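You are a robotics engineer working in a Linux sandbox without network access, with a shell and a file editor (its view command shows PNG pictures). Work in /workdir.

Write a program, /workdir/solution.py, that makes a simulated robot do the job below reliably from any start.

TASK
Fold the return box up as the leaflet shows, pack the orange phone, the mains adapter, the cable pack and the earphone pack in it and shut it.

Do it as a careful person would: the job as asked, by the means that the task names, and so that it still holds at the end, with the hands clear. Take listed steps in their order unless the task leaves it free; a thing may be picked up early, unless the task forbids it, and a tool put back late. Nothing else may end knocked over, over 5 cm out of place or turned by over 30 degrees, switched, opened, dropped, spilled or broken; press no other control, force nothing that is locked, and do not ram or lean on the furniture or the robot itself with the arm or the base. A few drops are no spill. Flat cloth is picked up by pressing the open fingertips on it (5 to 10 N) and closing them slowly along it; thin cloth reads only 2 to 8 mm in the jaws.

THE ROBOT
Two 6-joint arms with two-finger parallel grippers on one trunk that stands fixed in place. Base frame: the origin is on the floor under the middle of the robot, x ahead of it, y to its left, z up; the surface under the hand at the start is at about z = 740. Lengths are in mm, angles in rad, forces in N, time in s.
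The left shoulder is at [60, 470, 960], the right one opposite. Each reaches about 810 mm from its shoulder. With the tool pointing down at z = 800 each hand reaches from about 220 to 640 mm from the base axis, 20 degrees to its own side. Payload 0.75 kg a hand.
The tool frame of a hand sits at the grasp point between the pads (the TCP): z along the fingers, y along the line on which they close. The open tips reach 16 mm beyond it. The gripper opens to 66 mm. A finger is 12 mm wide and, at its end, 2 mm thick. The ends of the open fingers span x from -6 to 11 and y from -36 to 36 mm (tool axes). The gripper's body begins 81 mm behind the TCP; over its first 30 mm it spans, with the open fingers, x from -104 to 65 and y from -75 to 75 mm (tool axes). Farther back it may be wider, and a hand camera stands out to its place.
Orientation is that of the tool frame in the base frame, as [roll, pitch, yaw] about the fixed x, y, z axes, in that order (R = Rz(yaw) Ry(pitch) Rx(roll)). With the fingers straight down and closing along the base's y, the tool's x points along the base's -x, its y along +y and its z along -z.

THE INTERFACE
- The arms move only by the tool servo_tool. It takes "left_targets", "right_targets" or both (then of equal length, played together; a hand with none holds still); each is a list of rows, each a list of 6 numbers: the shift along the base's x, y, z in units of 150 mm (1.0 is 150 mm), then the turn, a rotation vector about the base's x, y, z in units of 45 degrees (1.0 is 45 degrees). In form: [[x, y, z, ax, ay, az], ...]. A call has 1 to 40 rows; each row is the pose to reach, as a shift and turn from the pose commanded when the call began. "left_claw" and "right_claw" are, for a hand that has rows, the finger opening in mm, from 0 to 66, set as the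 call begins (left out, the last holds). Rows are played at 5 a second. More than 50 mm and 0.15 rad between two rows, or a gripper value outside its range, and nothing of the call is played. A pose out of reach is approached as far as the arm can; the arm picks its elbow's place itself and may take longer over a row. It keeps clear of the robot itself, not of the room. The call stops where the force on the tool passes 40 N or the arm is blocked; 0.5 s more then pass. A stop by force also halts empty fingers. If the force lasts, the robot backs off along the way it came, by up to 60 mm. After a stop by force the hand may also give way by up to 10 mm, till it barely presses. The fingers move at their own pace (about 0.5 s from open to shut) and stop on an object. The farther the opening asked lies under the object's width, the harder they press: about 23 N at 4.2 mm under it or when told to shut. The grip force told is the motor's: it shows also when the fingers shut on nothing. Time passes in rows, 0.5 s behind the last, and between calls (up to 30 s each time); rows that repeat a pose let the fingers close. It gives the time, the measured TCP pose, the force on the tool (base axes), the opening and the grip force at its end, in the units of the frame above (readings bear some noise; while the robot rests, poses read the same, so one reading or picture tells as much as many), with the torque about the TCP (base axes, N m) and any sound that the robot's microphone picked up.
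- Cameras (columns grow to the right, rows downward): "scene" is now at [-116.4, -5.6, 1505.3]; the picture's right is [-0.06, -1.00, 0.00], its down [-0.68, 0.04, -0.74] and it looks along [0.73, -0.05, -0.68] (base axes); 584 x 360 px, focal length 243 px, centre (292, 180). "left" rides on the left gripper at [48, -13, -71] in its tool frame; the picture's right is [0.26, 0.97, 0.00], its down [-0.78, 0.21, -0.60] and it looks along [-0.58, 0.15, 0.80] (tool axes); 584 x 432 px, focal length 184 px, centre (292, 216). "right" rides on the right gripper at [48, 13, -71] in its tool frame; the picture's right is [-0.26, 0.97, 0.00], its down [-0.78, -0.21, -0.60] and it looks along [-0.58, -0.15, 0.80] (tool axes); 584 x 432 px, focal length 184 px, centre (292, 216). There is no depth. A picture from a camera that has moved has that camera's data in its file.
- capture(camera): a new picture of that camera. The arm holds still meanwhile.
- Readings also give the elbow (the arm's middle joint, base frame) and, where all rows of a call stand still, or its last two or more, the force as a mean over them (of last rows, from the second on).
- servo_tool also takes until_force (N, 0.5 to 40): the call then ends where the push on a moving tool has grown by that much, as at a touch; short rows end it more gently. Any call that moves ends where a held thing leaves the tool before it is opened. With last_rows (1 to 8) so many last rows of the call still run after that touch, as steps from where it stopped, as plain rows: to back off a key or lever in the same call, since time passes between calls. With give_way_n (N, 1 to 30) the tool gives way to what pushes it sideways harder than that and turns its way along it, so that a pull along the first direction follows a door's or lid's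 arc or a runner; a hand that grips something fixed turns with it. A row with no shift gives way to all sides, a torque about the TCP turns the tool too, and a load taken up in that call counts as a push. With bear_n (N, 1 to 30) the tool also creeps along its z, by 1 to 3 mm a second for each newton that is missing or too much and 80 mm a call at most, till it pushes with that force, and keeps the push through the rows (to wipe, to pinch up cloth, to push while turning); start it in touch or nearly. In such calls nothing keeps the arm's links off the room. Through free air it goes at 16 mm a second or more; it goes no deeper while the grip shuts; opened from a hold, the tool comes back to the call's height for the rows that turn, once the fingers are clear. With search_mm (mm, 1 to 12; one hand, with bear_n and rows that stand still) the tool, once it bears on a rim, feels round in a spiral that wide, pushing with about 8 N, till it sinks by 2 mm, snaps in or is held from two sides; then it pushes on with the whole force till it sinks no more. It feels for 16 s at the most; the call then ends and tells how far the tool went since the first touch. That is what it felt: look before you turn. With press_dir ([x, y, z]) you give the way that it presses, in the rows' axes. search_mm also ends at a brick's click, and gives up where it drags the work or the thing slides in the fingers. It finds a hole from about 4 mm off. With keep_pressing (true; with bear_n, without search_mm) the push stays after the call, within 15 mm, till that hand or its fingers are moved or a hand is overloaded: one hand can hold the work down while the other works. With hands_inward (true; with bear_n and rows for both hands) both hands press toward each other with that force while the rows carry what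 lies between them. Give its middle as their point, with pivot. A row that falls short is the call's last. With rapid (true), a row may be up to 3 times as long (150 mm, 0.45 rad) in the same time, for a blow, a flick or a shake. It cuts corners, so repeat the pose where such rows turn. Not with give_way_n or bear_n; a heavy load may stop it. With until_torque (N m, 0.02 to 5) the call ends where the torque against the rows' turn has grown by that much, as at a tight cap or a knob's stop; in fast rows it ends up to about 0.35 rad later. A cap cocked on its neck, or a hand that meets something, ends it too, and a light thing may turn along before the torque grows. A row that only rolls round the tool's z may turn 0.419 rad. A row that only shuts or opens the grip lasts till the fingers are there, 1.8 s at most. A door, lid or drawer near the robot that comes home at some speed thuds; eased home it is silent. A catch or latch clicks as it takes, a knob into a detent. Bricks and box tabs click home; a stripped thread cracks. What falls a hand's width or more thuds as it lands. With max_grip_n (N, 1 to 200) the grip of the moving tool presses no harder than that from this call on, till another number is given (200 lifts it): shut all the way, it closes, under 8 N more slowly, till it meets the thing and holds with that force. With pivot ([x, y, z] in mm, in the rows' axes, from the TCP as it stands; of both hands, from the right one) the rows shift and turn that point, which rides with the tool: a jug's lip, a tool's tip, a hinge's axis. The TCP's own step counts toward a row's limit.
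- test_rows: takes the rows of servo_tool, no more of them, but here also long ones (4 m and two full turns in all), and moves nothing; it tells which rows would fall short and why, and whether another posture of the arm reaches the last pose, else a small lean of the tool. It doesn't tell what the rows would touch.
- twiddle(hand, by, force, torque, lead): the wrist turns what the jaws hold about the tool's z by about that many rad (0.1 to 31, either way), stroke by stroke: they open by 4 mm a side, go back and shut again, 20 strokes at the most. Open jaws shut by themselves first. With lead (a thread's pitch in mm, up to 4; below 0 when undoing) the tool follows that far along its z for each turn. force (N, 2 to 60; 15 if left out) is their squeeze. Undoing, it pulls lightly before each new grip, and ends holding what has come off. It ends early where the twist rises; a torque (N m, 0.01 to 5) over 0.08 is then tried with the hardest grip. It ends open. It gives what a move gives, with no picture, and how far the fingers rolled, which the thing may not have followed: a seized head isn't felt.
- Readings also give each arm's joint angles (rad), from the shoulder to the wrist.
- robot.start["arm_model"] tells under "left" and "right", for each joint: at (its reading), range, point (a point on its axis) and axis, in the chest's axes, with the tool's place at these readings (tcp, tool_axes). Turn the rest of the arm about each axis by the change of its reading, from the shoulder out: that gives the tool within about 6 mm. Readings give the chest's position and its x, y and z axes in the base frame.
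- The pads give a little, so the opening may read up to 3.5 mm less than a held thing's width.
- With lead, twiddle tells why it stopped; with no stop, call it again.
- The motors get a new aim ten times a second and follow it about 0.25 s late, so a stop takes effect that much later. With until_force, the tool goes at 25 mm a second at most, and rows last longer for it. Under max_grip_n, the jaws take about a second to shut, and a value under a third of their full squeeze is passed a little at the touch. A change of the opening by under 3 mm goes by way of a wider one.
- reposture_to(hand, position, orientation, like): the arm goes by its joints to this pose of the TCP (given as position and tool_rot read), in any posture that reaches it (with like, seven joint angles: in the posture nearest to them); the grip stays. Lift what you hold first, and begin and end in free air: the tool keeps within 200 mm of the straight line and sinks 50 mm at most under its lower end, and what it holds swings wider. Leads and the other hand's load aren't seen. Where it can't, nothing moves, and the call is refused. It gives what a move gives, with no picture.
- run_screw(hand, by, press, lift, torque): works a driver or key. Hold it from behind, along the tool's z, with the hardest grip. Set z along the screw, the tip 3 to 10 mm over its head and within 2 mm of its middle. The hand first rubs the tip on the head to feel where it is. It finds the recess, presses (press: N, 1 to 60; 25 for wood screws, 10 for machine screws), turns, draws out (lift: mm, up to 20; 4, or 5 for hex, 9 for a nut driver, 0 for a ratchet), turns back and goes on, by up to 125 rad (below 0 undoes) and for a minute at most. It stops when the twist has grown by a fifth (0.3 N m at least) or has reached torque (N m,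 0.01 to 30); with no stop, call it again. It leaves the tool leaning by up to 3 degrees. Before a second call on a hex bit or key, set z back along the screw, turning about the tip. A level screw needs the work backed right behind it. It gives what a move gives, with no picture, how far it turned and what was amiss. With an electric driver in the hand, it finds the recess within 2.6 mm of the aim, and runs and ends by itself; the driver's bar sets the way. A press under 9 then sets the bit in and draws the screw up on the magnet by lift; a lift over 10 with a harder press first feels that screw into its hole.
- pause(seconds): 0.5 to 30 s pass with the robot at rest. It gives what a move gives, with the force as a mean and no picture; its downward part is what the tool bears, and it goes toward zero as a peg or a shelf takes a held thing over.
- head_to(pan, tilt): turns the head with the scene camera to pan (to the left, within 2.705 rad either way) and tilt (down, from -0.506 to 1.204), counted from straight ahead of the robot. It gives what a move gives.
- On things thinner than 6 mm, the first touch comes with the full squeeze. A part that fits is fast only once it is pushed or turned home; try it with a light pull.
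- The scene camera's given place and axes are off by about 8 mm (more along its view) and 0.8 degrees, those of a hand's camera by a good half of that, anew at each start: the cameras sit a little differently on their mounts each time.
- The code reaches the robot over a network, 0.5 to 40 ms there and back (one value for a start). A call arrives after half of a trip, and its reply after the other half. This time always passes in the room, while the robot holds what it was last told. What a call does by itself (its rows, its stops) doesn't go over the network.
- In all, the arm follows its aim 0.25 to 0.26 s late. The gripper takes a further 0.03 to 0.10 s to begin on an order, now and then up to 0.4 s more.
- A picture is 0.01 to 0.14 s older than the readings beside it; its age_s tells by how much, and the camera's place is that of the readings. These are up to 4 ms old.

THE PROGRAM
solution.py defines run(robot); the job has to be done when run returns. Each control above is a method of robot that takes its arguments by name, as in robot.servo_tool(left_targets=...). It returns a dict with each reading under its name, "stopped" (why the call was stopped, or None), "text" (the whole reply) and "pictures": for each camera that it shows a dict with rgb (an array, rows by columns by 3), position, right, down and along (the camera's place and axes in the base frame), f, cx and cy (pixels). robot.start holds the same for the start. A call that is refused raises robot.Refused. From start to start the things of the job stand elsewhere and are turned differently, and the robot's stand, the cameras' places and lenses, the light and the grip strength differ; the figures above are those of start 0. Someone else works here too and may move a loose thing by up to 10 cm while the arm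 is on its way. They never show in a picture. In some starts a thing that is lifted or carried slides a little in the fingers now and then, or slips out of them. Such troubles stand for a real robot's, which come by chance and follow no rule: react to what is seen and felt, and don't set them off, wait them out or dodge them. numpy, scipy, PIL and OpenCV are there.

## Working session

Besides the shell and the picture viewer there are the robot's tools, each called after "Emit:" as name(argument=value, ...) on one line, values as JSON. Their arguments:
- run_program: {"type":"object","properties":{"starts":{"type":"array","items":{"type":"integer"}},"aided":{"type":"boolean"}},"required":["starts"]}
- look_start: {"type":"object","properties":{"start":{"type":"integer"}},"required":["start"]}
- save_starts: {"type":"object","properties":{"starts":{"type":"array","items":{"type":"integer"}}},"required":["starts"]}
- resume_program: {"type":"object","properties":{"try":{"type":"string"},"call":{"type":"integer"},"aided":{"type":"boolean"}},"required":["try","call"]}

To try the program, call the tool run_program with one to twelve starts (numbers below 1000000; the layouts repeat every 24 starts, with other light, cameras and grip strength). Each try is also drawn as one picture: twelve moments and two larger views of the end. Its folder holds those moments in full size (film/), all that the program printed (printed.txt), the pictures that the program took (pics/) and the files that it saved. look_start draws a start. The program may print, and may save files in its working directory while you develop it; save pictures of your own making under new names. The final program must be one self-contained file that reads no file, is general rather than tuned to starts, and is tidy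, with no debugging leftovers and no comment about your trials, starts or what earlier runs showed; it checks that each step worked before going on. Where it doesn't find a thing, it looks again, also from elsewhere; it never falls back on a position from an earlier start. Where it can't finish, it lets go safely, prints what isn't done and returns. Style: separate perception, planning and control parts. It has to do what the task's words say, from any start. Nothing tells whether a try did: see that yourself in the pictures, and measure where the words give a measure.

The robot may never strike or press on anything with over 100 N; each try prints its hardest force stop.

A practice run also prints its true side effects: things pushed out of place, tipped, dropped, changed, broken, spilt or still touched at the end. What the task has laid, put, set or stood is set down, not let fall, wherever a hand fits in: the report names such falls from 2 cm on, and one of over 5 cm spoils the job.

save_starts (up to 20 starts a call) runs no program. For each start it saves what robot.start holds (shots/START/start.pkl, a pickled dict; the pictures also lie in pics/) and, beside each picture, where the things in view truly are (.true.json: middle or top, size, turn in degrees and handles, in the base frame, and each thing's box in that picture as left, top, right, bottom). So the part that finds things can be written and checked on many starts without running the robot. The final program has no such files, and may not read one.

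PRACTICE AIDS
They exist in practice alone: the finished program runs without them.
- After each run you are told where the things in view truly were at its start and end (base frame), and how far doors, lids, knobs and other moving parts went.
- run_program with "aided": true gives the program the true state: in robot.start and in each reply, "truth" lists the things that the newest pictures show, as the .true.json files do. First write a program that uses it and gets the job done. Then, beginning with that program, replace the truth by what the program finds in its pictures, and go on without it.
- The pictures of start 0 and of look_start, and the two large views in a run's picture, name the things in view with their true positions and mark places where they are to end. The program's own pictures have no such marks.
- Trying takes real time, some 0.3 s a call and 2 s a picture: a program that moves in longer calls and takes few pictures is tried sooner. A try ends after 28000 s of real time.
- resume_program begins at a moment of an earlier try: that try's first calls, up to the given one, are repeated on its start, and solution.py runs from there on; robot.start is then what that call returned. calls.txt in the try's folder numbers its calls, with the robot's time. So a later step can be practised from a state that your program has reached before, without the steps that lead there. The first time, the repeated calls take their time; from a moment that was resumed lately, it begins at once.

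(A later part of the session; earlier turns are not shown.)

```bash
cd /workdir && cat src/plan.py src/layout.py
```

```text
from blank import *

SHOULDERS = {"left": np.array([60.0, 470.0, 960.0]), "right": np.array([60.0, -470.0, 960.0])}
TIP_Z, TIP_X, TIP_HALF_WIDTH = 16.0, 4.0, 5.0
PAD_SPLAY = 4.5
WIDE = 66.0
RAMP = 7.0


class Stance:
    """A fingertip's place, the hand's lean and its push, all in the blank's frame.

    lean gives the degrees by which the hand leans toward x and toward y; the fingers close at right
    angles to across. With finger, tip is the pad's end of the finger that lies in that direction.
    The camera lies on the shoulder's side, or toward across if the stance is fixed.
    """

    def __init__(self, tip, lean, across, finger=None, opening=0.0, push=(0, 0, 0), lowest=False, fixed=False):
        self.tip, self.lean, self.across = np.array(tip, float), np.array(lean, float), np.array(across, float)
        self.finger, self.opening, self.push, self.lowest = finger, opening, np.array(push, float), lowest
        self.fixed = fixed

    def but(self, shift=(0, 0, 0), **changes):
        other = Stance(**{**vars(self), **changes})
        other.tip = other.tip + shift
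        return other

    def pose(self, place, hand):
        """The tool's pose in the base frame, with the blank's frame at place, and the tip in tool axes."""
        axes, tip = place[:3, :3], apply(place, self.tip)
        z = -unit(axes @ np.r_[np.tan(np.radians(self.lean)), 1.0])
        y = unit(np.cross(z, axes @ self.across))
        if not self.fixed and (axes @ self.across)[:2] @ (SHOULDERS[hand] - tip)[:2] < 0:
            y = -y
        x = np.cross(y, z)
        point = np.array([TIP_X, 0.0, TIP_Z])
        if self.lowest:
            point[0] -= TIP_HALF_WIDTH * np.sign(x[2])
        if self.finger is not None:
            point[1] = self.opening / 2 * np.sign(y @ axes @ self.finger)
        tool = np.c_[x, y, z]
        return frame(tool, tip - tool @ point), point


def lean_of(outward, ramp, along):
    """Lean of a hand that tips outward by ramp and, about its closing line, by the vector along."""
    return outward[:2] * ramp + np.degrees(np.arctan(np.tan(np.radians(along)) / np.cos(np.radians(ramp))))


def hold_stance(x, y, lean, press=0.0):
    """Both open fingertips on a flat panel."""
    return Stance((x, y, HALF_CARD), lean, EY, opening=WIDE, push=-press * UP, lowest=True)


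def blend(keys, step):
    """Crease angles that lead through the given sets of angles in steps of about so many degrees."""
    keys = [np.array(k, float) for k in keys]
    rows = [keys[0]]
    for first, last in zip(keys, keys[1:]):
        count = int(np.abs(last - first).sum() / step) + 1
        rows += [first + (last - first) * (k + 1) / count for k in range(count)]
    return rows


class Edge:
    """The free edge at the end of a run of panels whose parent lies flat, worked with the outer finger's pad."""

    def __init__(self, names, shift, along, opening=WIDE):
        self.names, self.along, self.opening = list(names), np.array(along, float), opening
        self.panel = PANELS[self.names[-1]]
        self.outward = self.panel.outward
        self.end = self.panel.hinge + shift + self.panel.length * self.outward - HALF_CARD * UP

    def radial(self, angle):
        return np.cos(np.radians(angle)) * self.outward + np.sin(np.radians(angle)) * UP

    def corner(self, angles):
        """The edge's outer corner."""
        return apply(folded(dict(zip(self.names, angles)))[self.names[-1]], self.end)

    def stance(self, angles, margin=0.0, gap=0.0, push=(0, 0, 0), ramp=RAMP, opening=WIDE):
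        """The pad lies gap outside the edge, with its tip margin past it."""
        tip = self.corner(angles) + gap * self.outward - margin * self.radial(max(sum(angles), 90 - ramp - PAD_SPLAY))
        tip[2] = max(tip[2], -HALF_CARD)
        return Stance(tip, lean_of(self.outward, ramp, self.along), self.panel.axis, self.outward, opening, push, True)

    def prise(self, rest, top, squeeze, opening):
        """Raise the edge by the pad's hold on it."""
        return [self.stance(a, 0, 0, -self.outward * squeeze, RAMP, opening)
                for a in blend([rest, top], 2.0)[1:]]

    def bending_force(self, angles, rest, margin):
        """The push at the edge that bends the crease which gives way first."""
        lengths = np.cumsum([PANELS[n].length for n in self.names][::-1])[::-1] - margin
        forces = [crease_torque(n, a, r) / length for n, a, r, length in zip(self.names, angles, rest, lengths)]
        return forces[0] if angles[0] < 85 else forces[-1]

    def sweep(self, keys, ramp=RAMP):
        """Push an edge that stands off the table on through the given sets of angles."""
        margin, stances = min(10.0, self.corner(keys[0])[2] + HALF_CARD), []
        for angles in blend(keys, 6.0):
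            slope = sum(angles)
            push = self.radial(slope + 90) * self.bending_force(angles, keys[0], margin * (slope > 85))
            push -= self.radial(slope) * np.interp(slope, [35, 70], [4.0, 0.0])
            lean = np.interp(slope, [30, 90], [RAMP, ramp])
            stances.append(self.stance(angles, margin, 0, push, lean, self.opening if slope > 45 else WIDE))
        return stances


def plough(edge, start, radius, top, ramp=35.0, force=4.0):
    """The outer fingertip slides in under a raised edge and lifts it on an arc about the first crease."""
    hinge = PANELS[edge.names[0]].hinge - HALF_CARD * UP + (edge.end @ edge.panel.axis) * edge.panel.axis
    lean = lean_of(edge.outward, ramp, edge.along)
    way = [(r, 0.0, -2 * edge.outward) for r in np.arange(start, radius, -4.0)]
    way += [(radius, a, edge.radial(a + 90) * force) for a in np.r_[np.arange(0, top - 2, 6.0), top]]
    return [Stance(hinge + r * edge.radial(a), lean, edge.panel.axis, edge.outward, WIDE, push, True) for r, a, push in way]


def ear_swing(name, side_angle, rest, top, height=22.0, radius=46.0):
    """Shut fingers swing an ear in about its upright crease."""
    panel = PANELS[name]
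    sign, end = np.sign(panel.hinge[:2])
    spot = np.array([sign * (99 + height), panel.hinge[1], 0.0]) + panel.outward * radius
    rows, lean = [], 35.0 if end > 0 else 20.0
    for angle in np.r_[np.arange(min(rest, 75) - 16, top - 3, 9.0), top]:
        place = folded({panel.parent: side_angle, name: angle})[name]
        rows.append(Stance(apply(place, spot) - place[:3, 2] * np.interp(angle, [0, 90], [14, 7]), (0, end * lean), EY))
    return rows


def roll_over(rest):
    """The inner fingertip rolls the inner wall over, then presses it down close to its crease.

    Pressed there, the narrow wall top folds first. The outer finger backs the front wall short of upright:
    further in, the wall would lever the ears under the inner wall.
    """
    spot, stances = np.array([0.0, -169.0, -HALF_CARD]), []
    for angles in blend([rest, (86, 28, 15), (88, 37, 23)], 8.0):
        tip = apply(folded(dict(zip(FRONT, angles)))["inner wall"], spot) - 2 * EY
        stances.append(Stance(tip, (0, -22), EX, EY, 52.0))
    way = [(-42, 71, 25, 52), (-44, 67, 29, 48), (-48, 64, 33, 40), (-54, 62, 36, 32), (-60, 60, 38, 26),
           (-61, 56, 38, 26), (-61, 52, 36, 22), (-61, 48, 32, 22), (-61, 44, 27, 22), (-61, 40, 21, 22),
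           (-60, 37, 15, 22)]
    return stances + [Stance((0, y, z), (0, -lean), EX, EY, opening, -3 * UP) for y, z, lean, opening in way]


def reach_behind():
    """The inner fingertip slides down the inner wall to the base, just beyond the wall's lower edge."""
    way = [(-56, 35, 8), (-53, 30, 2), (-50, 24, -3), (-48, 18, -3), (-47, 12, -3), (-46, 7, -3), (-46, 3, -3)]
    return [Stance((0, y, z), (0, -lean), EX, EY, 38.0 if z > 15 else 30.0) for y, z, lean in way]


def pinch_wall():
    """The outer finger stays on the front wall while the inner one draws the tabs over the base."""
    return [Stance((0, -76, 3), (0, 3), EX, -EY, opening) for opening in (26.0, 22.0, 18.0, 14.0, 10.0)]


def wall_grip(opening=34.0):
    """The fingers astride the finished front wall, which serves as a handle."""
    return Stance((0, -70.5, 24), (5, 0), EX, opening=opening, fixed=True)


def lid_point(back, lid, x, along, depth=-HALF_CARD):
    """A point so far along the lid from its hinge, and so deep under its middle plane."""
    return apply(folded({"back wall": back, "lid": lid})["lid"], [x, 123 + along, depth])


def on_flap(back, flap, opening, pull=0.0):
    """The fingers astride the flap; a pull keeps the lid in line with the back wall."""
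    place = folded({"back wall": back, "flap": flap})["flap"]
    tip = apply(place, [0, 276, 0]) + pull * rot([np.radians(back), 0, 0])[:, 1]
    return Stance(tip, (8, 90 - back - flap), EX, opening=opening)


def push_lid(keys, x=0.0, along=122.0, lean=44.0):
    """Shut fingers push the lid's back through the given angles of the back wall and the lid."""
    return [Stance(lid_point(b, l, x, along, -5.0), (0, lean), EY) for b, l in blend(keys, 7.0)]


def backstop(end):
    """Both fingertips stand against the front wall (-1) or the back wall (1) from outside."""
    return Stance((0, end * 81, 28), (0, end * 38), EY, opening=WIDE)


def astride_corner(lid, flap, gap=0.0, on_lid=24.0, on_flap=23.0, push=0.0):
    """One fingertip lies on the lid and one on the flap, on either side of their crease."""
    frames = folded({"back wall": 89, "lid": lid, "flap": flap})
    inner = apply(frames["lid"], [0, 261 - on_lid, -HALF_CARD - gap])
    outer = apply(frames["flap"], [0, 261 + on_flap, -HALF_CARD - gap])
    span = inner - outer
    return Stance(outer, (0, -np.degrees(np.arctan2(span[2], span[1]))), EX, -EY, np.linalg.norm(span), (0, push, -push))
from plan import *
from things import *

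PARKING = {hand: frame(np.diag([-1.0, 1, -1]), [334, side * 430, 986]) for hand, side in zip(HANDS, (1, -1))}
LID_SHIFT = 130.0
PACKING_TURN = 75.0
GRIP_HEIGHT, GRIP_LEAN = 5.0, 12.0
FOLDED = {**{name: 90.0 for name in CREASES}, "back wall": 0.0, "lid": 0.0, "flap": 0.0}

# For each item: its middle in the box (x toward the hand that packs it) and the grip's place along it.
SLOTS = {"earphone pack": ((-38.0, 33.0), 16.0), "cable pack": ((35.0, 33.0), -20.0),
         "orange phone": ((-27.0, -23.0), 12.0), "mains adapter": ((57.0, -23.0), -4.0)}


def survey_poses(hand, centre):
    """Poses from which a hand's camera sees the flat blank from many sides."""
    side = frame(np.diag([-1.0, 1 if hand == "left" else -1, 1]),
                 [np.clip(centre[0], 370, 420), np.clip(centre[1], -40, 40), TABLE_Z])
    views = (((0, 120, 110), (0, 10), EY), ((110, 60, 90), (7, 25), EY), ((-100, 70, 100), (-7, 36), EY),
             ((70, 60, 100), (5, 30), EX), ((90, 110, 100), (25, 0), EX - 0.5 * EY))
    return [Stance(*view).pose(side, hand)[0] for view in views]


class Layout:
    """Where on the table the box lies for each part of the work."""

    def __init__(self, table, box, items):
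        self.box, self.edge = box, table.edge
        known = np.any([box_footprint([box.place], {}, 16.0)]
                       + [footprint(item_corners(name, pose), 22.0) for name, pose in items.items()], 0)
        self.room = clearance(table.bare | known | (GROUND[..., 0] < 520))
        self.home = self.best(0.0, ["near side", "far side", "far wing"])
        self.lid = self.best(LID_SHIFT, ["near wing", "far wing"])
        self.closing = self.spot(max(375.0, self.edge + 112), 0.0)
        self.packing = self.spot(max(375.0, self.edge + 100), 0.0, PACKING_TURN)

    def spot(self, x, y, turn=0.0):
        """A place for the box: y counts toward its front, and turn (degrees) swings the lid away from the robot."""
        sign = self.box.mirror
        return self.box.place_at([x, sign * y, sign * np.radians(turn - 90)])

    def best(self, y, names):
        """The near edge must lie well on the table or well over its rim, and the far ones clear of things."""
        def cost(x):
            corners = [box_corners(self.spot(x, y), {}, name) for name in names]
            inside = corners[0][:, 0].min() - self.edge
            cramped = max(0.0, 22 - at_cells(self.room, np.vstack(corners[1:])).min())
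            return abs(x - 398) + 2 * cramped + 100 * (-12 < inside < 17) + 10 * max(0.0, 238 - corners[0][:, 0].min())
        return self.spot(min(np.arange(370.0, 440.0, 2.0), key=cost), y)

    def work_area(self):
        """The ground that the blank and the fingers will sweep."""
        way = box_footprint(slide_path(self.box.place, self.home, 25.0), {}, 8.0)
        return way | box_footprint([self.home], {}, 26.0) | box_footprint([self.lid], FOLDED, 36.0)


def slide_path(start, goal, step):
    move = difference(goal, start)
    count = int((np.linalg.norm(move[:3]) + 200 * abs(move[5])) / step) + 1
    return [displaced(start, move * (k + 1) / count) for k in range(count)]


def nearer_hand(pose):
    return min(HANDS, key=lambda hand: np.linalg.norm(SHOULDERS[hand] - pose[:3, 3]))


def toward_shoulder(pose, hand):
    """The same item's frame, with its x on the shoulder's side."""
    return pose if pose[:2, 0] @ (SHOULDERS[hand] - pose[:3, 3])[:2] > 0 else pose @ upright(0, 0, np.pi, 0)


def reachable(chain, pose, spare=12.0):
    return all(chain.spare_reach(p) > spare and chain.wrist_bend(p) > 0.25 for p in (pose, raised(pose, 50)))


class Grip:
    """A way to take an item: the tool's pose, and the item's pose once the fingers have squared it."""

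    def __init__(self, name, pose, hand, along, lean=(GRIP_LEAN, 0.0), twist=0.0, endwise=False):
        self.name, self.hand = name, hand
        self.width = ITEMS[name][0 if endwise else 1]
        quarter = upright(0, 0, np.pi / 2 * endwise, 0)
        held = toward_shoulder(pose @ quarter, hand) @ turn_about((along, 0, 0), UP * np.radians(twist))
        height = GRIP_HEIGHT + self.width / 2 * np.sin(np.radians(abs(lean[1]))) * 0.7
        self.tool = Stance((along, 0, height), lean, EX, fixed=True).pose(held, hand)[0]
        self.item = held @ inverse(quarter)
        self.in_hand = inverse(self.tool) @ self.item

    def tool_for(self, pose):
        return pose @ inverse(self.in_hand)

    def fingertips(self, tool, opening):
        return apply(tool, block((-6, 14), (-opening / 2 - 6, opening / 2 + 6), TIP_Z))


def packing_grip(name, pose, hand, chain):
    """The grip with which the item can go into its slot; None if it lies too far out for that."""
    grip = Grip(name, pose, hand, SLOTS[name][1])
    return grip if reachable(chain, grip.tool) else None


def any_grip(name, pose, hand, chain):
    """The most upright grip that the arm reaches."""
    length = ITEMS[name][0]
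    ways = [(lean + 1.5 * abs(twist) + 3 * abs(tilt) + along + 12 * endwise, along, (lean, tilt), twist, endwise)
            for lean in (8, 20, 32, 44) for tilt in (0, -9, 9) for twist in (0, -14, 14, -26, 26)
            for endwise in ((False, True) if length < 56 else (False,))
            for along in (0.0, ITEMS[name][endwise] / 2 - 12)]
    for spare in (12.0, 3.0):
        for _, *way in sorted(ways):
            grip = Grip(name, pose, hand, *way)
            if reachable(chain, grip.tool, spare):
                return grip
    return None


def free_spot(grip, free, bare, chain):
    """The nearest pose for a held item that lies on free ground and from which it can be packed later."""
    room, finger_room = clearance(free), clearance(bare)
    length, width, _ = ITEMS[grip.name]
    outline = block(np.linspace(-length / 2, length / 2, 5), (-width / 2, width / 2), 0)
    cells = GROUND[room > width / 2][::2]
    spots = [(np.linalg.norm(cell - grip.item[:2, 3]) + 25 * abs(turn), *cell, turn)
             for cell in cells for turn in np.radians(np.arange(-90, 91, 22.5))]
    for margin in (14.0, 5.0):
        for _, x, y, turn in sorted(spots)[:12000]:
            pose = upright(x, y, heading(grip.item[:3, 0]) + turn, TABLE_Z)
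            if at_cells(room, apply(pose, outline)).min() < margin:
                continue
            tool, outward = grip.tool_for(pose), (pose[:3, 3] - SHOULDERS[grip.hand]) * [1, 1, 0]
            later = Grip(grip.name, pose, grip.hand, SLOTS[grip.name][1])
            if (at_cells(finger_room, grip.fingertips(tool, grip.width + 8)).min() > 0 and tool[:3, 0] @ unit(outward) < 0.5
                    and reachable(chain, tool) and reachable(chain, later.tool, 25.0)):
                return pose
    return None


def slot_pose(name, place, hand):
    """The item's pose in the box, with its x on the shoulder's side."""
    (x, y), _ = SLOTS[name]
    sign = np.sign(place[:2, 0] @ (SHOULDERS[hand] - place[:3, 3])[:2])
    middle = apply(place, [sign * x, y, HALF_CARD])
    return upright(*middle[:2], heading(sign * place[:3, 0]), middle[2])


def lies_inside(name, pose, place, slack=0.0):
    """Whether the item lies on the base and leaves room for the wings and the flap."""
    x, y, _ = apply(inverse(place), item_corners(name, pose)).T
    return np.abs(x).max() < 89 + slack and -57 - slack < y.min() and y.max() < 68 + slack


def gate_pose(name, place, hand):
    """Where an item waits beside the box before it goes over the side wall."""
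    slot = slot_pose(name, place, hand)
    sign = np.sign(slot[:3, 0] @ place[:3, 0])
    return frame(slot[:3, :3], apply(place, [sign * (125 + ITEMS[name][0] / 2), -10, -HALF_CARD]))


def within_reach(chain, pose):
    """The same tool pose, tilted toward the shoulder about the fingertips if it lies too far out."""
    tip = apply(pose, [TIP_X, 0, TIP_Z])
    axis = unit(np.cross(UP, chain.points[1] - tip))
    tilted = (turn_about(tip, axis * np.radians(tilt)) @ pose for tilt in range(0, 40, 3))
    return next((p for p in tilted if chain.spare_reach(p) > 2.5), pose)
```

```bash
cd /workdir && cat src/folder.py src/job.py
```

```text
from hands import *


class Folder:
    """Folds the blank and shuts the box. The front hand is the one on the side of the front wall."""

    def __init__(self, hands):
        self.hands, self.arms, self.box = hands, hands.arms, hands.box
        self.front, self.back = HANDS[::int(self.box.mirror)]
        self.tops, self.clicks = {}, 0

    def angles(self, names):
        return [self.box.angles[name] for name in names]

    def top_for(self, name, usual, want, most):
        """How far to bend a crease: the usual angle first, and then as much more as it fell short."""
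        if name in self.tops and self.box.angles[name] > want / 2:
            usual = max(usual, min(self.tops[name] + (want - self.box.angles[name]) / CREASE_KEEPS, most))
        self.tops[name] = usual
        return usual

    def drag_blank(self, goal):
        """Both hands press on the flat blank and slide it."""
        hands = self.hands
        holds = {self.front: hold_stance(0, -90, (0, -20), 8), self.back: hold_stance(0, 160, (0, 20), 8)}
        hands.travel({h: s.but(25 * UP) for h, s in holds.items()})
        hands.look(self.front)
        hands.land(holds)
        hands.play({h: [s.but(push=s.push / 2), s] for h, s in holds.items()})
        paths = {h: [hands.pose(h, s, place) for place in slide_path(self.box.place, goal, 6.0)] for h, s in holds.items()}
        push = {h: holds[h].push + 7 * unit(path[-1][:3, 3] - self.arms[h].goal[:3, 3]) * [1, 1, 0] for h, path in paths.items()}
        self.box.moved_to(goal, 10.0)
        self.arms.follow(paths, push=push)
        for hand in HANDS:
            self.arms[hand].settle()

    def prise(self, hand, edge, top, grip):
        """One finger comes down beside an edge; as the fingers close, its pad takes hold and lifts the edge."""
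        hands, arm, flat = self.hands, self.arms[hand], np.zeros(len(top))
        hands.land({hand: edge.stance(flat, gap=5.0)}, depth=14.0)
        hands.nudge(hand, [-edge.outward * min(k, 8) for k in range(2, 18, 2)], 0, max_grip_n=grip)
        shift = (hands.tip(hand) - edge.corner(flat)) * [1, 1, 0]
        rows = [s.but(shift) for s in edge.prise(flat, top, grip, arm.opening)]
        for name, angle in zip(edge.names, top):
            self.box.expect(name, 0.25 * angle, 5.5 if angle else 2.0)
        hands.stance[hand] = rows[0]
        hands.work(hand, rows)
        hands.nudge(hand, np.zeros((10, 3)))
        hands.set_fingers(hand, WIDE, 2, max_grip_n=200)
        hands.go({hand: edge.stance(np.array(top) * 0.6, gap=14.0).but(15 * UP)}, 10.0)

    def lift_edge(self, hand, edge, top, height, grip):
        """Prise at an edge till it stands this high off the table."""
        self.hands.approach(hand, edge.stance(np.zeros(len(top)), gap=14.0), 40.0)
        for _ in range(6):
            if edge.corner(self.angles(edge.names))[2] > height:
                return
            self.prise(hand, edge, top, grip)
            self.hands.look(hand)
        if edge.corner(self.angles(edge.names))[2] < height:
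            raise Trouble(f"the {edge.names[-1]} does not lift")

    def fold_edge(self, hand, edge, top, ramp=RAMP):
        """Lift a panel by its free edge, and bend it far enough over for the crease to take a set."""
        hands, (name,) = self.hands, edge.names
        self.lift_edge(hand, edge, [34.0], 6.0, 10.0)
        rest = self.box.angles[name]
        rows = edge.sweep([[rest], [top]], ramp)
        hands.travel({hand: edge.stance([rest], 10.0, 8.0)}, 20.0 if rest < 25 else 60.0, 6.0)
        self.box.expect(name, rest_after(top), 30.0)
        hands.play({hand: [rows[0].but(edge.outward * 3, push=-2 * UP)] + rows}, rest=3)
        self.arms.wait(4)
        back = int(0.5 * len(rows) * top / (top - rest)) + 2
        hands.play({hand: [s.but(push=(0, 0, 0), opening=rows[-1].opening) for s in rows[::-1][1:back]]}, touch=[hand])
        hands.rise([hand], 85.0)
        hands.look(hand)

    def fold_side(self, side):
        name = f"{side} side"
        if side == "near":
            self.hands.hold(self.back, hold_stance(-45, 22, (0, 38)))
            self.fold_edge(self.front, Edge([name], 8 * EY, (0, -25)), self.top_for(name, 138, 82, 160))
        else:
            self.hands.hold(self.front, hold_stance(40, 15, (0, -35)))
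            self.fold_edge(self.back, Edge([name], 45 * EY, (0, 36)), self.top_for(name, 138, 82, 160))

    def swing_ears(self, hand, names, top, want):
        hands = self.hands
        for name in names:
            def swing():
                return ear_swing(name, self.box.angles[PANELS[name].parent] + 4, self.box.angles[name], top)
            top = self.top_for(name, top, want, 170)
            hands.approach(hand, swing()[0], 55.0)
            rows = swing()
            hands.go({hand: rows[0]}, 12.0)
            self.box.expect(name, rest_after(top), 30.0)
            hands.work(hand, rows, 3)
            self.arms.wait(4)
            hands.play({hand: rows[-2:-11:-1]}, touch=[hand])
            hands.rise([hand], 85.0)
            hands.look(hand)

    def fold_front_ears(self, names):
        self.hands.hold(self.back, hold_stance(0, 105, (0, 25)), 16.0)
        self.swing_ears(self.front, names, 132, 74)

    def fold_back_ears(self, names):
        """They must stand square, or the back wall jams on their tips."""
        if self.box.angles["front wall"] > 60:
            self.grip_wall()
        else:
            self.hands.hold(self.front, hold_stance(0, -108, (0, -25)), 16.0)
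        self.swing_ears(self.back, names, 164, 93)
        if not self.hands.holder:
            self.let_wall_go()

    def raise_front(self):
        hands, hand, edge = self.hands, self.front, Edge(FRONT, 0 * EY, (8, 0))
        self.lift_edge(hand, edge, [0.0, 25.0, 22.0], 3.0, 9.0)
        rows = plough(edge, 110.0, 78.0, 108.0)
        hands.travel({hand: rows[0].but(22 * UP)}, 25.0)
        hands.land({hand: rows[0]})
        for name, angle, spread in zip(FRONT, (55, 15, 20), (20, 5.5, 9)):
            self.box.expect(name, angle, spread)
        hands.work(hand, rows)
        self.arms.wait(3)
        hands.play({hand: [s.but(push=(0, 0, 0)) for s in rows[:-12:-1]]}, touch=[hand])
        hands.go({hand: hands.stance[hand].but(-25 * EY + 20 * UP)})

    def lock_front(self):
        """Roll the inner wall over, draw it in against the ears and press its tabs home."""
        hands, hand = self.hands, self.front
        rows = roll_over(self.angles(FRONT))
        hands.travel({hand: rows[0].but(-6 * EY + 6 * UP)}, 110.0)
        self.arms.heard = ""
        for name, angle, spread in zip(FRONT, (70, 45, 55), (20, 20, 20)):
            self.box.expect(name, angle, spread)
        hands.guide(hand, rows)
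        hands.guide(hand, reach_behind())
        hands.work(hand, pinch_wall(), 1)
        hands.set_fingers(hand, 0.0)
        if self.arms[hand].opening > 13:
            raise Trouble("the inner wall does not come in")
        hands.nudge(hand, [-UP * min(k, 4) for k in range(1, 8)], 0, max_grip_n=3)
        over = Stance(hands.tip(hand) * [1, 1, 0], (0, 0), EX, opening=24.0)
        hands.set_fingers(hand, over.opening, max_grip_n=200)
        self.arms[hand].settle()
        hands.play({hand: [over.but(z * UP) for z in (10, 25, 45, 65)]})
        over = over.but(3.5 * EY, opening=0.0)
        hands.play({hand: [over.but(z * UP) for z in (65, 62, 59, 56)]
                    + [over.but(51 * UP, push=-press * UP) for press in (4, 8, 12, 16, 20, 24)]})
        self.clicks += self.arms.heard.count("click")
        if self.clicks:
            for name in ("wall top", "inner wall", "near front ear", "far front ear"):
                self.box.expect(name, 90.0, 2.0)
            for name, spread in (("front wall", 8.0), ("near side", 4.0), ("far side", 4.0)):
                self.box.expect(name, 88.0, spread)

    def fold_front(self):
        hands = self.hands
        hands.hold(self.back, hold_stance(0, 42, (0, 44)).but(opening=30.0))
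        if self.box.angles["front wall"] < 40:
            self.raise_front()
        hands.travel({self.front: Stance((0, -150, 110), (8, -10), EX, opening=WIDE)})
        hands.look(self.front)
        if self.box.angles["front wall"] < 35:
            raise Trouble("the front wall does not rise")
        self.lock_front()

    def grip_wall(self):
        hands, hand = self.hands, self.front
        hands.approach(hand, wall_grip(), 50.0)
        hands.go({hand: wall_grip()}, 10.0)
        hands.play({hand: [wall_grip(0.0)]}, rest=3, touch=[hand])
        if not 3 < self.arms[hand].opening < 14:
            raise Trouble("the front wall is not in the grip")

    def let_wall_go(self):
        self.hands.set_fingers(self.front, wall_grip().opening)

    def slide_box(self, goal):
        self.grip_wall()
        path = [self.hands.pose(self.front, wall_grip(0.0), place) for place in slide_path(self.box.place, goal, 10.0)]
        self.box.moved_to(goal, 9.0)
        self.arms.follow({self.front: path}, touch=[self.front])
        self.let_wall_go()

    def crease_wing(self, side):
        name = f"{side} wing"
        if side == "near":
            self.hands.hold(self.back, hold_stance(-60, 220, (0, 42)))
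            self.fold_edge(self.front, Edge([name], 0 * EY, (0, -30)), self.top_for(name, 175, 96, 182))
        else:
            self.hands.hold(self.front, hold_stance(0, 172, (0, -43)))
            self.fold_edge(self.back, Edge([name], 28 * EY, (0, 40)), self.top_for(name, 167, 96, 182))

    def crease_flap(self):
        """The flap stays short of square: pressing on the front wall, it will keep the lid shut."""
        self.hands.hold(self.front, hold_stance(0, 172, (0, -43)))
        self.fold_edge(self.back, Edge(["flap"], 0 * EY, (10, 0), 24.0), self.top_for("flap", 122, 68, 135), 30.0)

    def lift_by_flap(self):
        hands, hand = self.hands, self.back
        back, flap = self.angles(["back wall", "flap"])
        hands.approach(hand, on_flap(back, flap, 30.0), 45.0)
        back, flap = self.angles(["back wall", "flap"])
        hands.go({hand: on_flap(back, flap, 30.0)}, 10.0)
        rows = [on_flap(b, f, 0.0, pull) for b, f, pull in blend([(back, flap, 0), (back + 4, flap - 2, 5), (42, flap - 9, 5)], 7.0)]
        hands.play({hand: rows[:1] * 3}, touch=[hand])
        self.box.expect("back wall", 19.0, 9.0)
        self.box.expect("lid", 1.0, 3.0)
        hands.work(hand, rows, 3)
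        self.arms.wait(3)
        hands.play({hand: rows[-2:4:-1] + [on_flap(20, flap, 36.0)] * 3}, touch=[hand])
        hands.go({hand: on_flap(20, flap, 36.0).but((0, -20, 45))})
        hands.look(hand)

    def raise_back(self):
        hands, hand = self.hands, self.back
        self.grip_wall()
        if self.box.angles["back wall"] < 12:
            self.lift_by_flap()
        if self.box.angles["back wall"] < 10:
            raise Trouble("the lid does not lift")
        rows = push_lid([(6, 0), (20, 20), (92, 20)])
        hands.travel({hand: rows[0].but(60 * EY)}, 150.0 + 2 * max(0.0, self.box.angles["back wall"] - 20))
        self.box.expect("back wall", 44.0, 14.0)
        self.box.expect("lid", 7.0, 5.0)
        hands.work(hand, rows, 2)
        self.arms.wait(4)
        hands.play({hand: rows[:4:-1]}, touch=[hand])
        hands.go({hand: rows[5].but(60 * EY)})
        self.let_wall_go()

    def bring_lid(self):
        """The back hand pushes the lid over, while the front one keeps the box from sliding."""
        hands, front, back = self.hands, self.front, self.back
        hands.approach(front, backstop(-1).but(-15 * EY), 60.0, 120.0)
        wall, lid = self.angles(["back wall", "lid"])
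        rows = (push_lid([(wall - 6, lid), (92, 24)], along=110.0) + push_lid([(92, 30), (91, 38)], along=90.0)
                + push_lid([(91, 45)], along=70.0) + push_lid([(90, 52), (89, 64)], along=55.0))
        hands.go({front: backstop(-1).but(-8 * EY)}, 12.0)
        hands.go({front: backstop(-1)}, 5.0)
        hands.travel({back: rows[0].but(60 * EY)}, 240.0)
        hands.work(back, rows, 3)
        self.box.expect("back wall", 89.0, 2.0)
        self.box.expect("lid", 62.0, 8.0)

    def tuck_flap(self):
        """The front hand takes over the lid, bends the flap in and lowers it behind the front wall."""
        hands, front, back = self.hands, self.front, self.back
        hands.go({front: backstop(-1).but((0, -60, 10))})
        hands.travel({front: astride_corner(62, self.box.angles["flap"], 5.0).but((0, -35, 25))}, 135.0)
        hands.look(front)
        lid, flap = self.angles(["lid", "flap"])
        hands.go({front: astride_corner(lid - 1, flap, 5.0)}, 8.0)
        hands.go({back: hands.stance[back].but((0, 70, 10))})
        hands.travel({back: backstop(1).but(12 * EY)}, 70.0)
        hands.go({back: backstop(1).but(-1 * EY)}, 5.0, touch=[back])
        for lid, bend in ((64, flap + 5), (64, 90), (64, 104), (64, 118), (68, 118), (72, 118), (76, 116), (79, 114)):
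            hands.play({front: [astride_corner(lid, bend, push=3.0)]}, touch=[front])
        hands.play({front: [astride_corner(79, 90, 6.0)]}, touch=[front])

    def press_lid(self):
        hands, hand = self.hands, self.front
        press = Stance((0, -45, 51), (0, -25), EY, opening=WIDE, lowest=True)
        hands.travel({hand: press.but(50 * UP)}, 100.0)
        hands.go({hand: press}, 6.0, touch=[hand])
        hands.play({hand: [press.but(push=-8 * UP)]}, rest=2)
        self.arms.wait(4)

    def shut(self):
        try:
            self.bring_lid()
            self.tuck_flap()
            self.press_lid()
            self.hands.go({self.back: backstop(1).but(25 * EY)})
            self.hands.rise(HANDS, 150.0)
        finally:
            self.box.expect("back wall", 75.0, 14.0)
            self.box.expect("lid", 70.0, 22.0)
            for name in ("near wing", "far wing", "flap"):
                self.box.expect(name, self.box.angles[name], 5.0)
from eyes import *
from folder import *
from packer import *


class Unfinished(Exception):
    """The job cannot go on."""


class Job:
    """The steps in the leaflet's order. Each is checked in the pictures and tried again if it did not take."""

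    def __init__(self, robot):
        self.arms = Arms(robot)
        self.eyes = Eyes(robot, self.arms)
        self.hands = Hands(self.arms, self.eyes)
        self.packer = Packer(self.hands)
        self.box, self.folder, self.layout = self.eyes.box, None, None
        self.packed = []

    def review(self):
        """With the hands out of the way, look the box over."""
        self.hands.park()
        if not self.eyes.find_box(5.0):
            raise Unfinished("the box is not in sight")

    def step(self, task, done, work, tries=4, needed=True):
        """Work till done(n) holds; it may ask for less after n tries."""
        for count in range(tries + 1):
            if done(count):
                return
            if count < tries:
                try:
                    work()
                    self.review()
                except Trouble as trouble:
                    print(f"Trouble while trying to {task}: {trouble}")
                    self.hands.withdraw()
                    self.review()
        if needed:
            raise Unfinished(f"could not {task}")

    def lies_at(self, place, count):
        miss = difference(place, self.box.place)
        return np.linalg.norm(miss[:2]) < 7 + 3 * count and np.degrees(abs(miss[5])) < 3 + 1.5 * count

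    def short(self, names, angle):
        return [name for name in names if self.box.angles[name] < angle]

    def stands(self, names, angle, slack=3.0):
        return lambda count: not self.short(names, angle - slack * count)

    def find_loose_items(self):
        self.eyes.read_table()
        missing = self.eyes.find_items([name for name in ITEMS if name not in self.packed])
        if missing:
            print("Not in sight:", ", ".join(missing))

    def get_ready(self):
        """Find the blank, and let each hand's camera learn its arm's errors from it."""
        self.hands.park()
        if not self.eyes.find_blank():
            raise Unfinished("the blank is not in sight")
        for hand in HANDS:
            for pose in survey_poses(hand, apply(self.box.place, [0, 61, 0])):
                self.arms.go({hand: pose}, rest=2)
                self.eyes.look(hand, 0.0)
            self.arms.go({hand: PARKING[hand]})
        self.review()
        self.find_loose_items()
        self.folder = Folder(self.hands)
        self.layout = Layout(self.eyes.table, self.box, self.eyes.items)

    def make_room(self):
        def in_the_way():
            area = self.layout.work_area()
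            return [name for name, pose in self.eyes.items.items() if (footprint(item_corners(name, pose)) & area).any()]

        def is_clear(count):
            if count:
                self.find_loose_items()
            return not in_the_way()

        self.step("make room for the blank", is_clear,
                  lambda: self.packer.set_aside(in_the_way()[0], self.layout.work_area()), 7, needed=False)

    def place_blank(self):
        self.step("lay the blank straight", lambda count: self.lies_at(self.layout.home, count),
                  lambda: self.folder.drag_blank(self.layout.home), needed=False)

    def place_box(self, place):
        self.step("slide the box", lambda count: self.lies_at(place, count), lambda: self.folder.slide_box(place), 3, needed=False)

    def fold_sides(self):
        for side in SIDES:
            self.step(f"fold up the {side} side", self.stands([f"{side} side"], 74), lambda: self.folder.fold_side(side), 5)

    def fold_ears(self):
        front, back = ([f"{side} {end} ear" for side in SIDES] for end in ("front", "back"))
        self.step("fold in the front ears", self.stands(front, 64), lambda: self.folder.fold_front_ears(self.short(front, 64)))
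        self.step("fold in the back ears", self.stands(back, 84), lambda: self.folder.fold_back_ears(self.short(back, 84)))

    def fold_front(self):
        self.step("lock the front wall", lambda count: self.folder.clicks and not self.short(["front wall"], 80),
                  self.folder.fold_front, 6)

    def crease_lid(self):
        self.place_box(self.layout.lid)
        for side in SIDES:
            self.step(f"crease the {side} wing", self.stands([f"{side} wing"], 91, 1.5), lambda: self.folder.crease_wing(side), 5)
        self.step("crease the flap", self.stands(["flap"], 58), self.folder.crease_flap, 5)

    def raise_back(self):
        ears = [f"{side} back ear" for side in SIDES]
        self.place_box(self.layout.closing)
        self.step("square the back ears", self.stands(ears, 89, 2.0), lambda: self.folder.fold_back_ears(self.short(ears, 89)), 2, False)
        self.step("raise the back wall", self.stands(["back wall"], 34, 2.0), self.folder.raise_back)

    def pack_item(self, name):
        def is_in(count):
            self.find_loose_items()
            return name in self.eyes.items and lies_inside(name, self.eyes.items[name], self.box.place, count / 2)

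        def work():
            if name not in self.eyes.items:
                raise Trouble(f"the {name} is not in sight")
            pose = self.eyes.items[name]
            hand = nearer_hand(pose)
            if packing_grip(name, pose, hand, self.arms[hand].chain):
                self.packer.pack(name, hand)
            else:
                self.packer.set_aside(name, box_footprint([self.box.place], self.box.angles, 50.0))

        self.step(f"pack the {name}", is_in, work, 6)
        self.packed.append(name)

    def pack(self):
        self.place_box(self.layout.packing)
        for name in SLOTS:
            self.pack_item(name)
        self.eyes.items.clear()
        self.place_box(self.layout.closing)

    def shut(self):
        def is_shut(count):
            return count and self.box.spread("lid") < self.box.KNOWN and sum(self.folder.angles(["back wall", "lid"])) > 174

        self.step("shut the box", is_shut, self.folder.shut)

    STAGES = ("get_ready", "make_room", "place_blank", "fold_sides", "fold_ears", "fold_front", "crease_lid", "raise_back", "pack", "shut")
```

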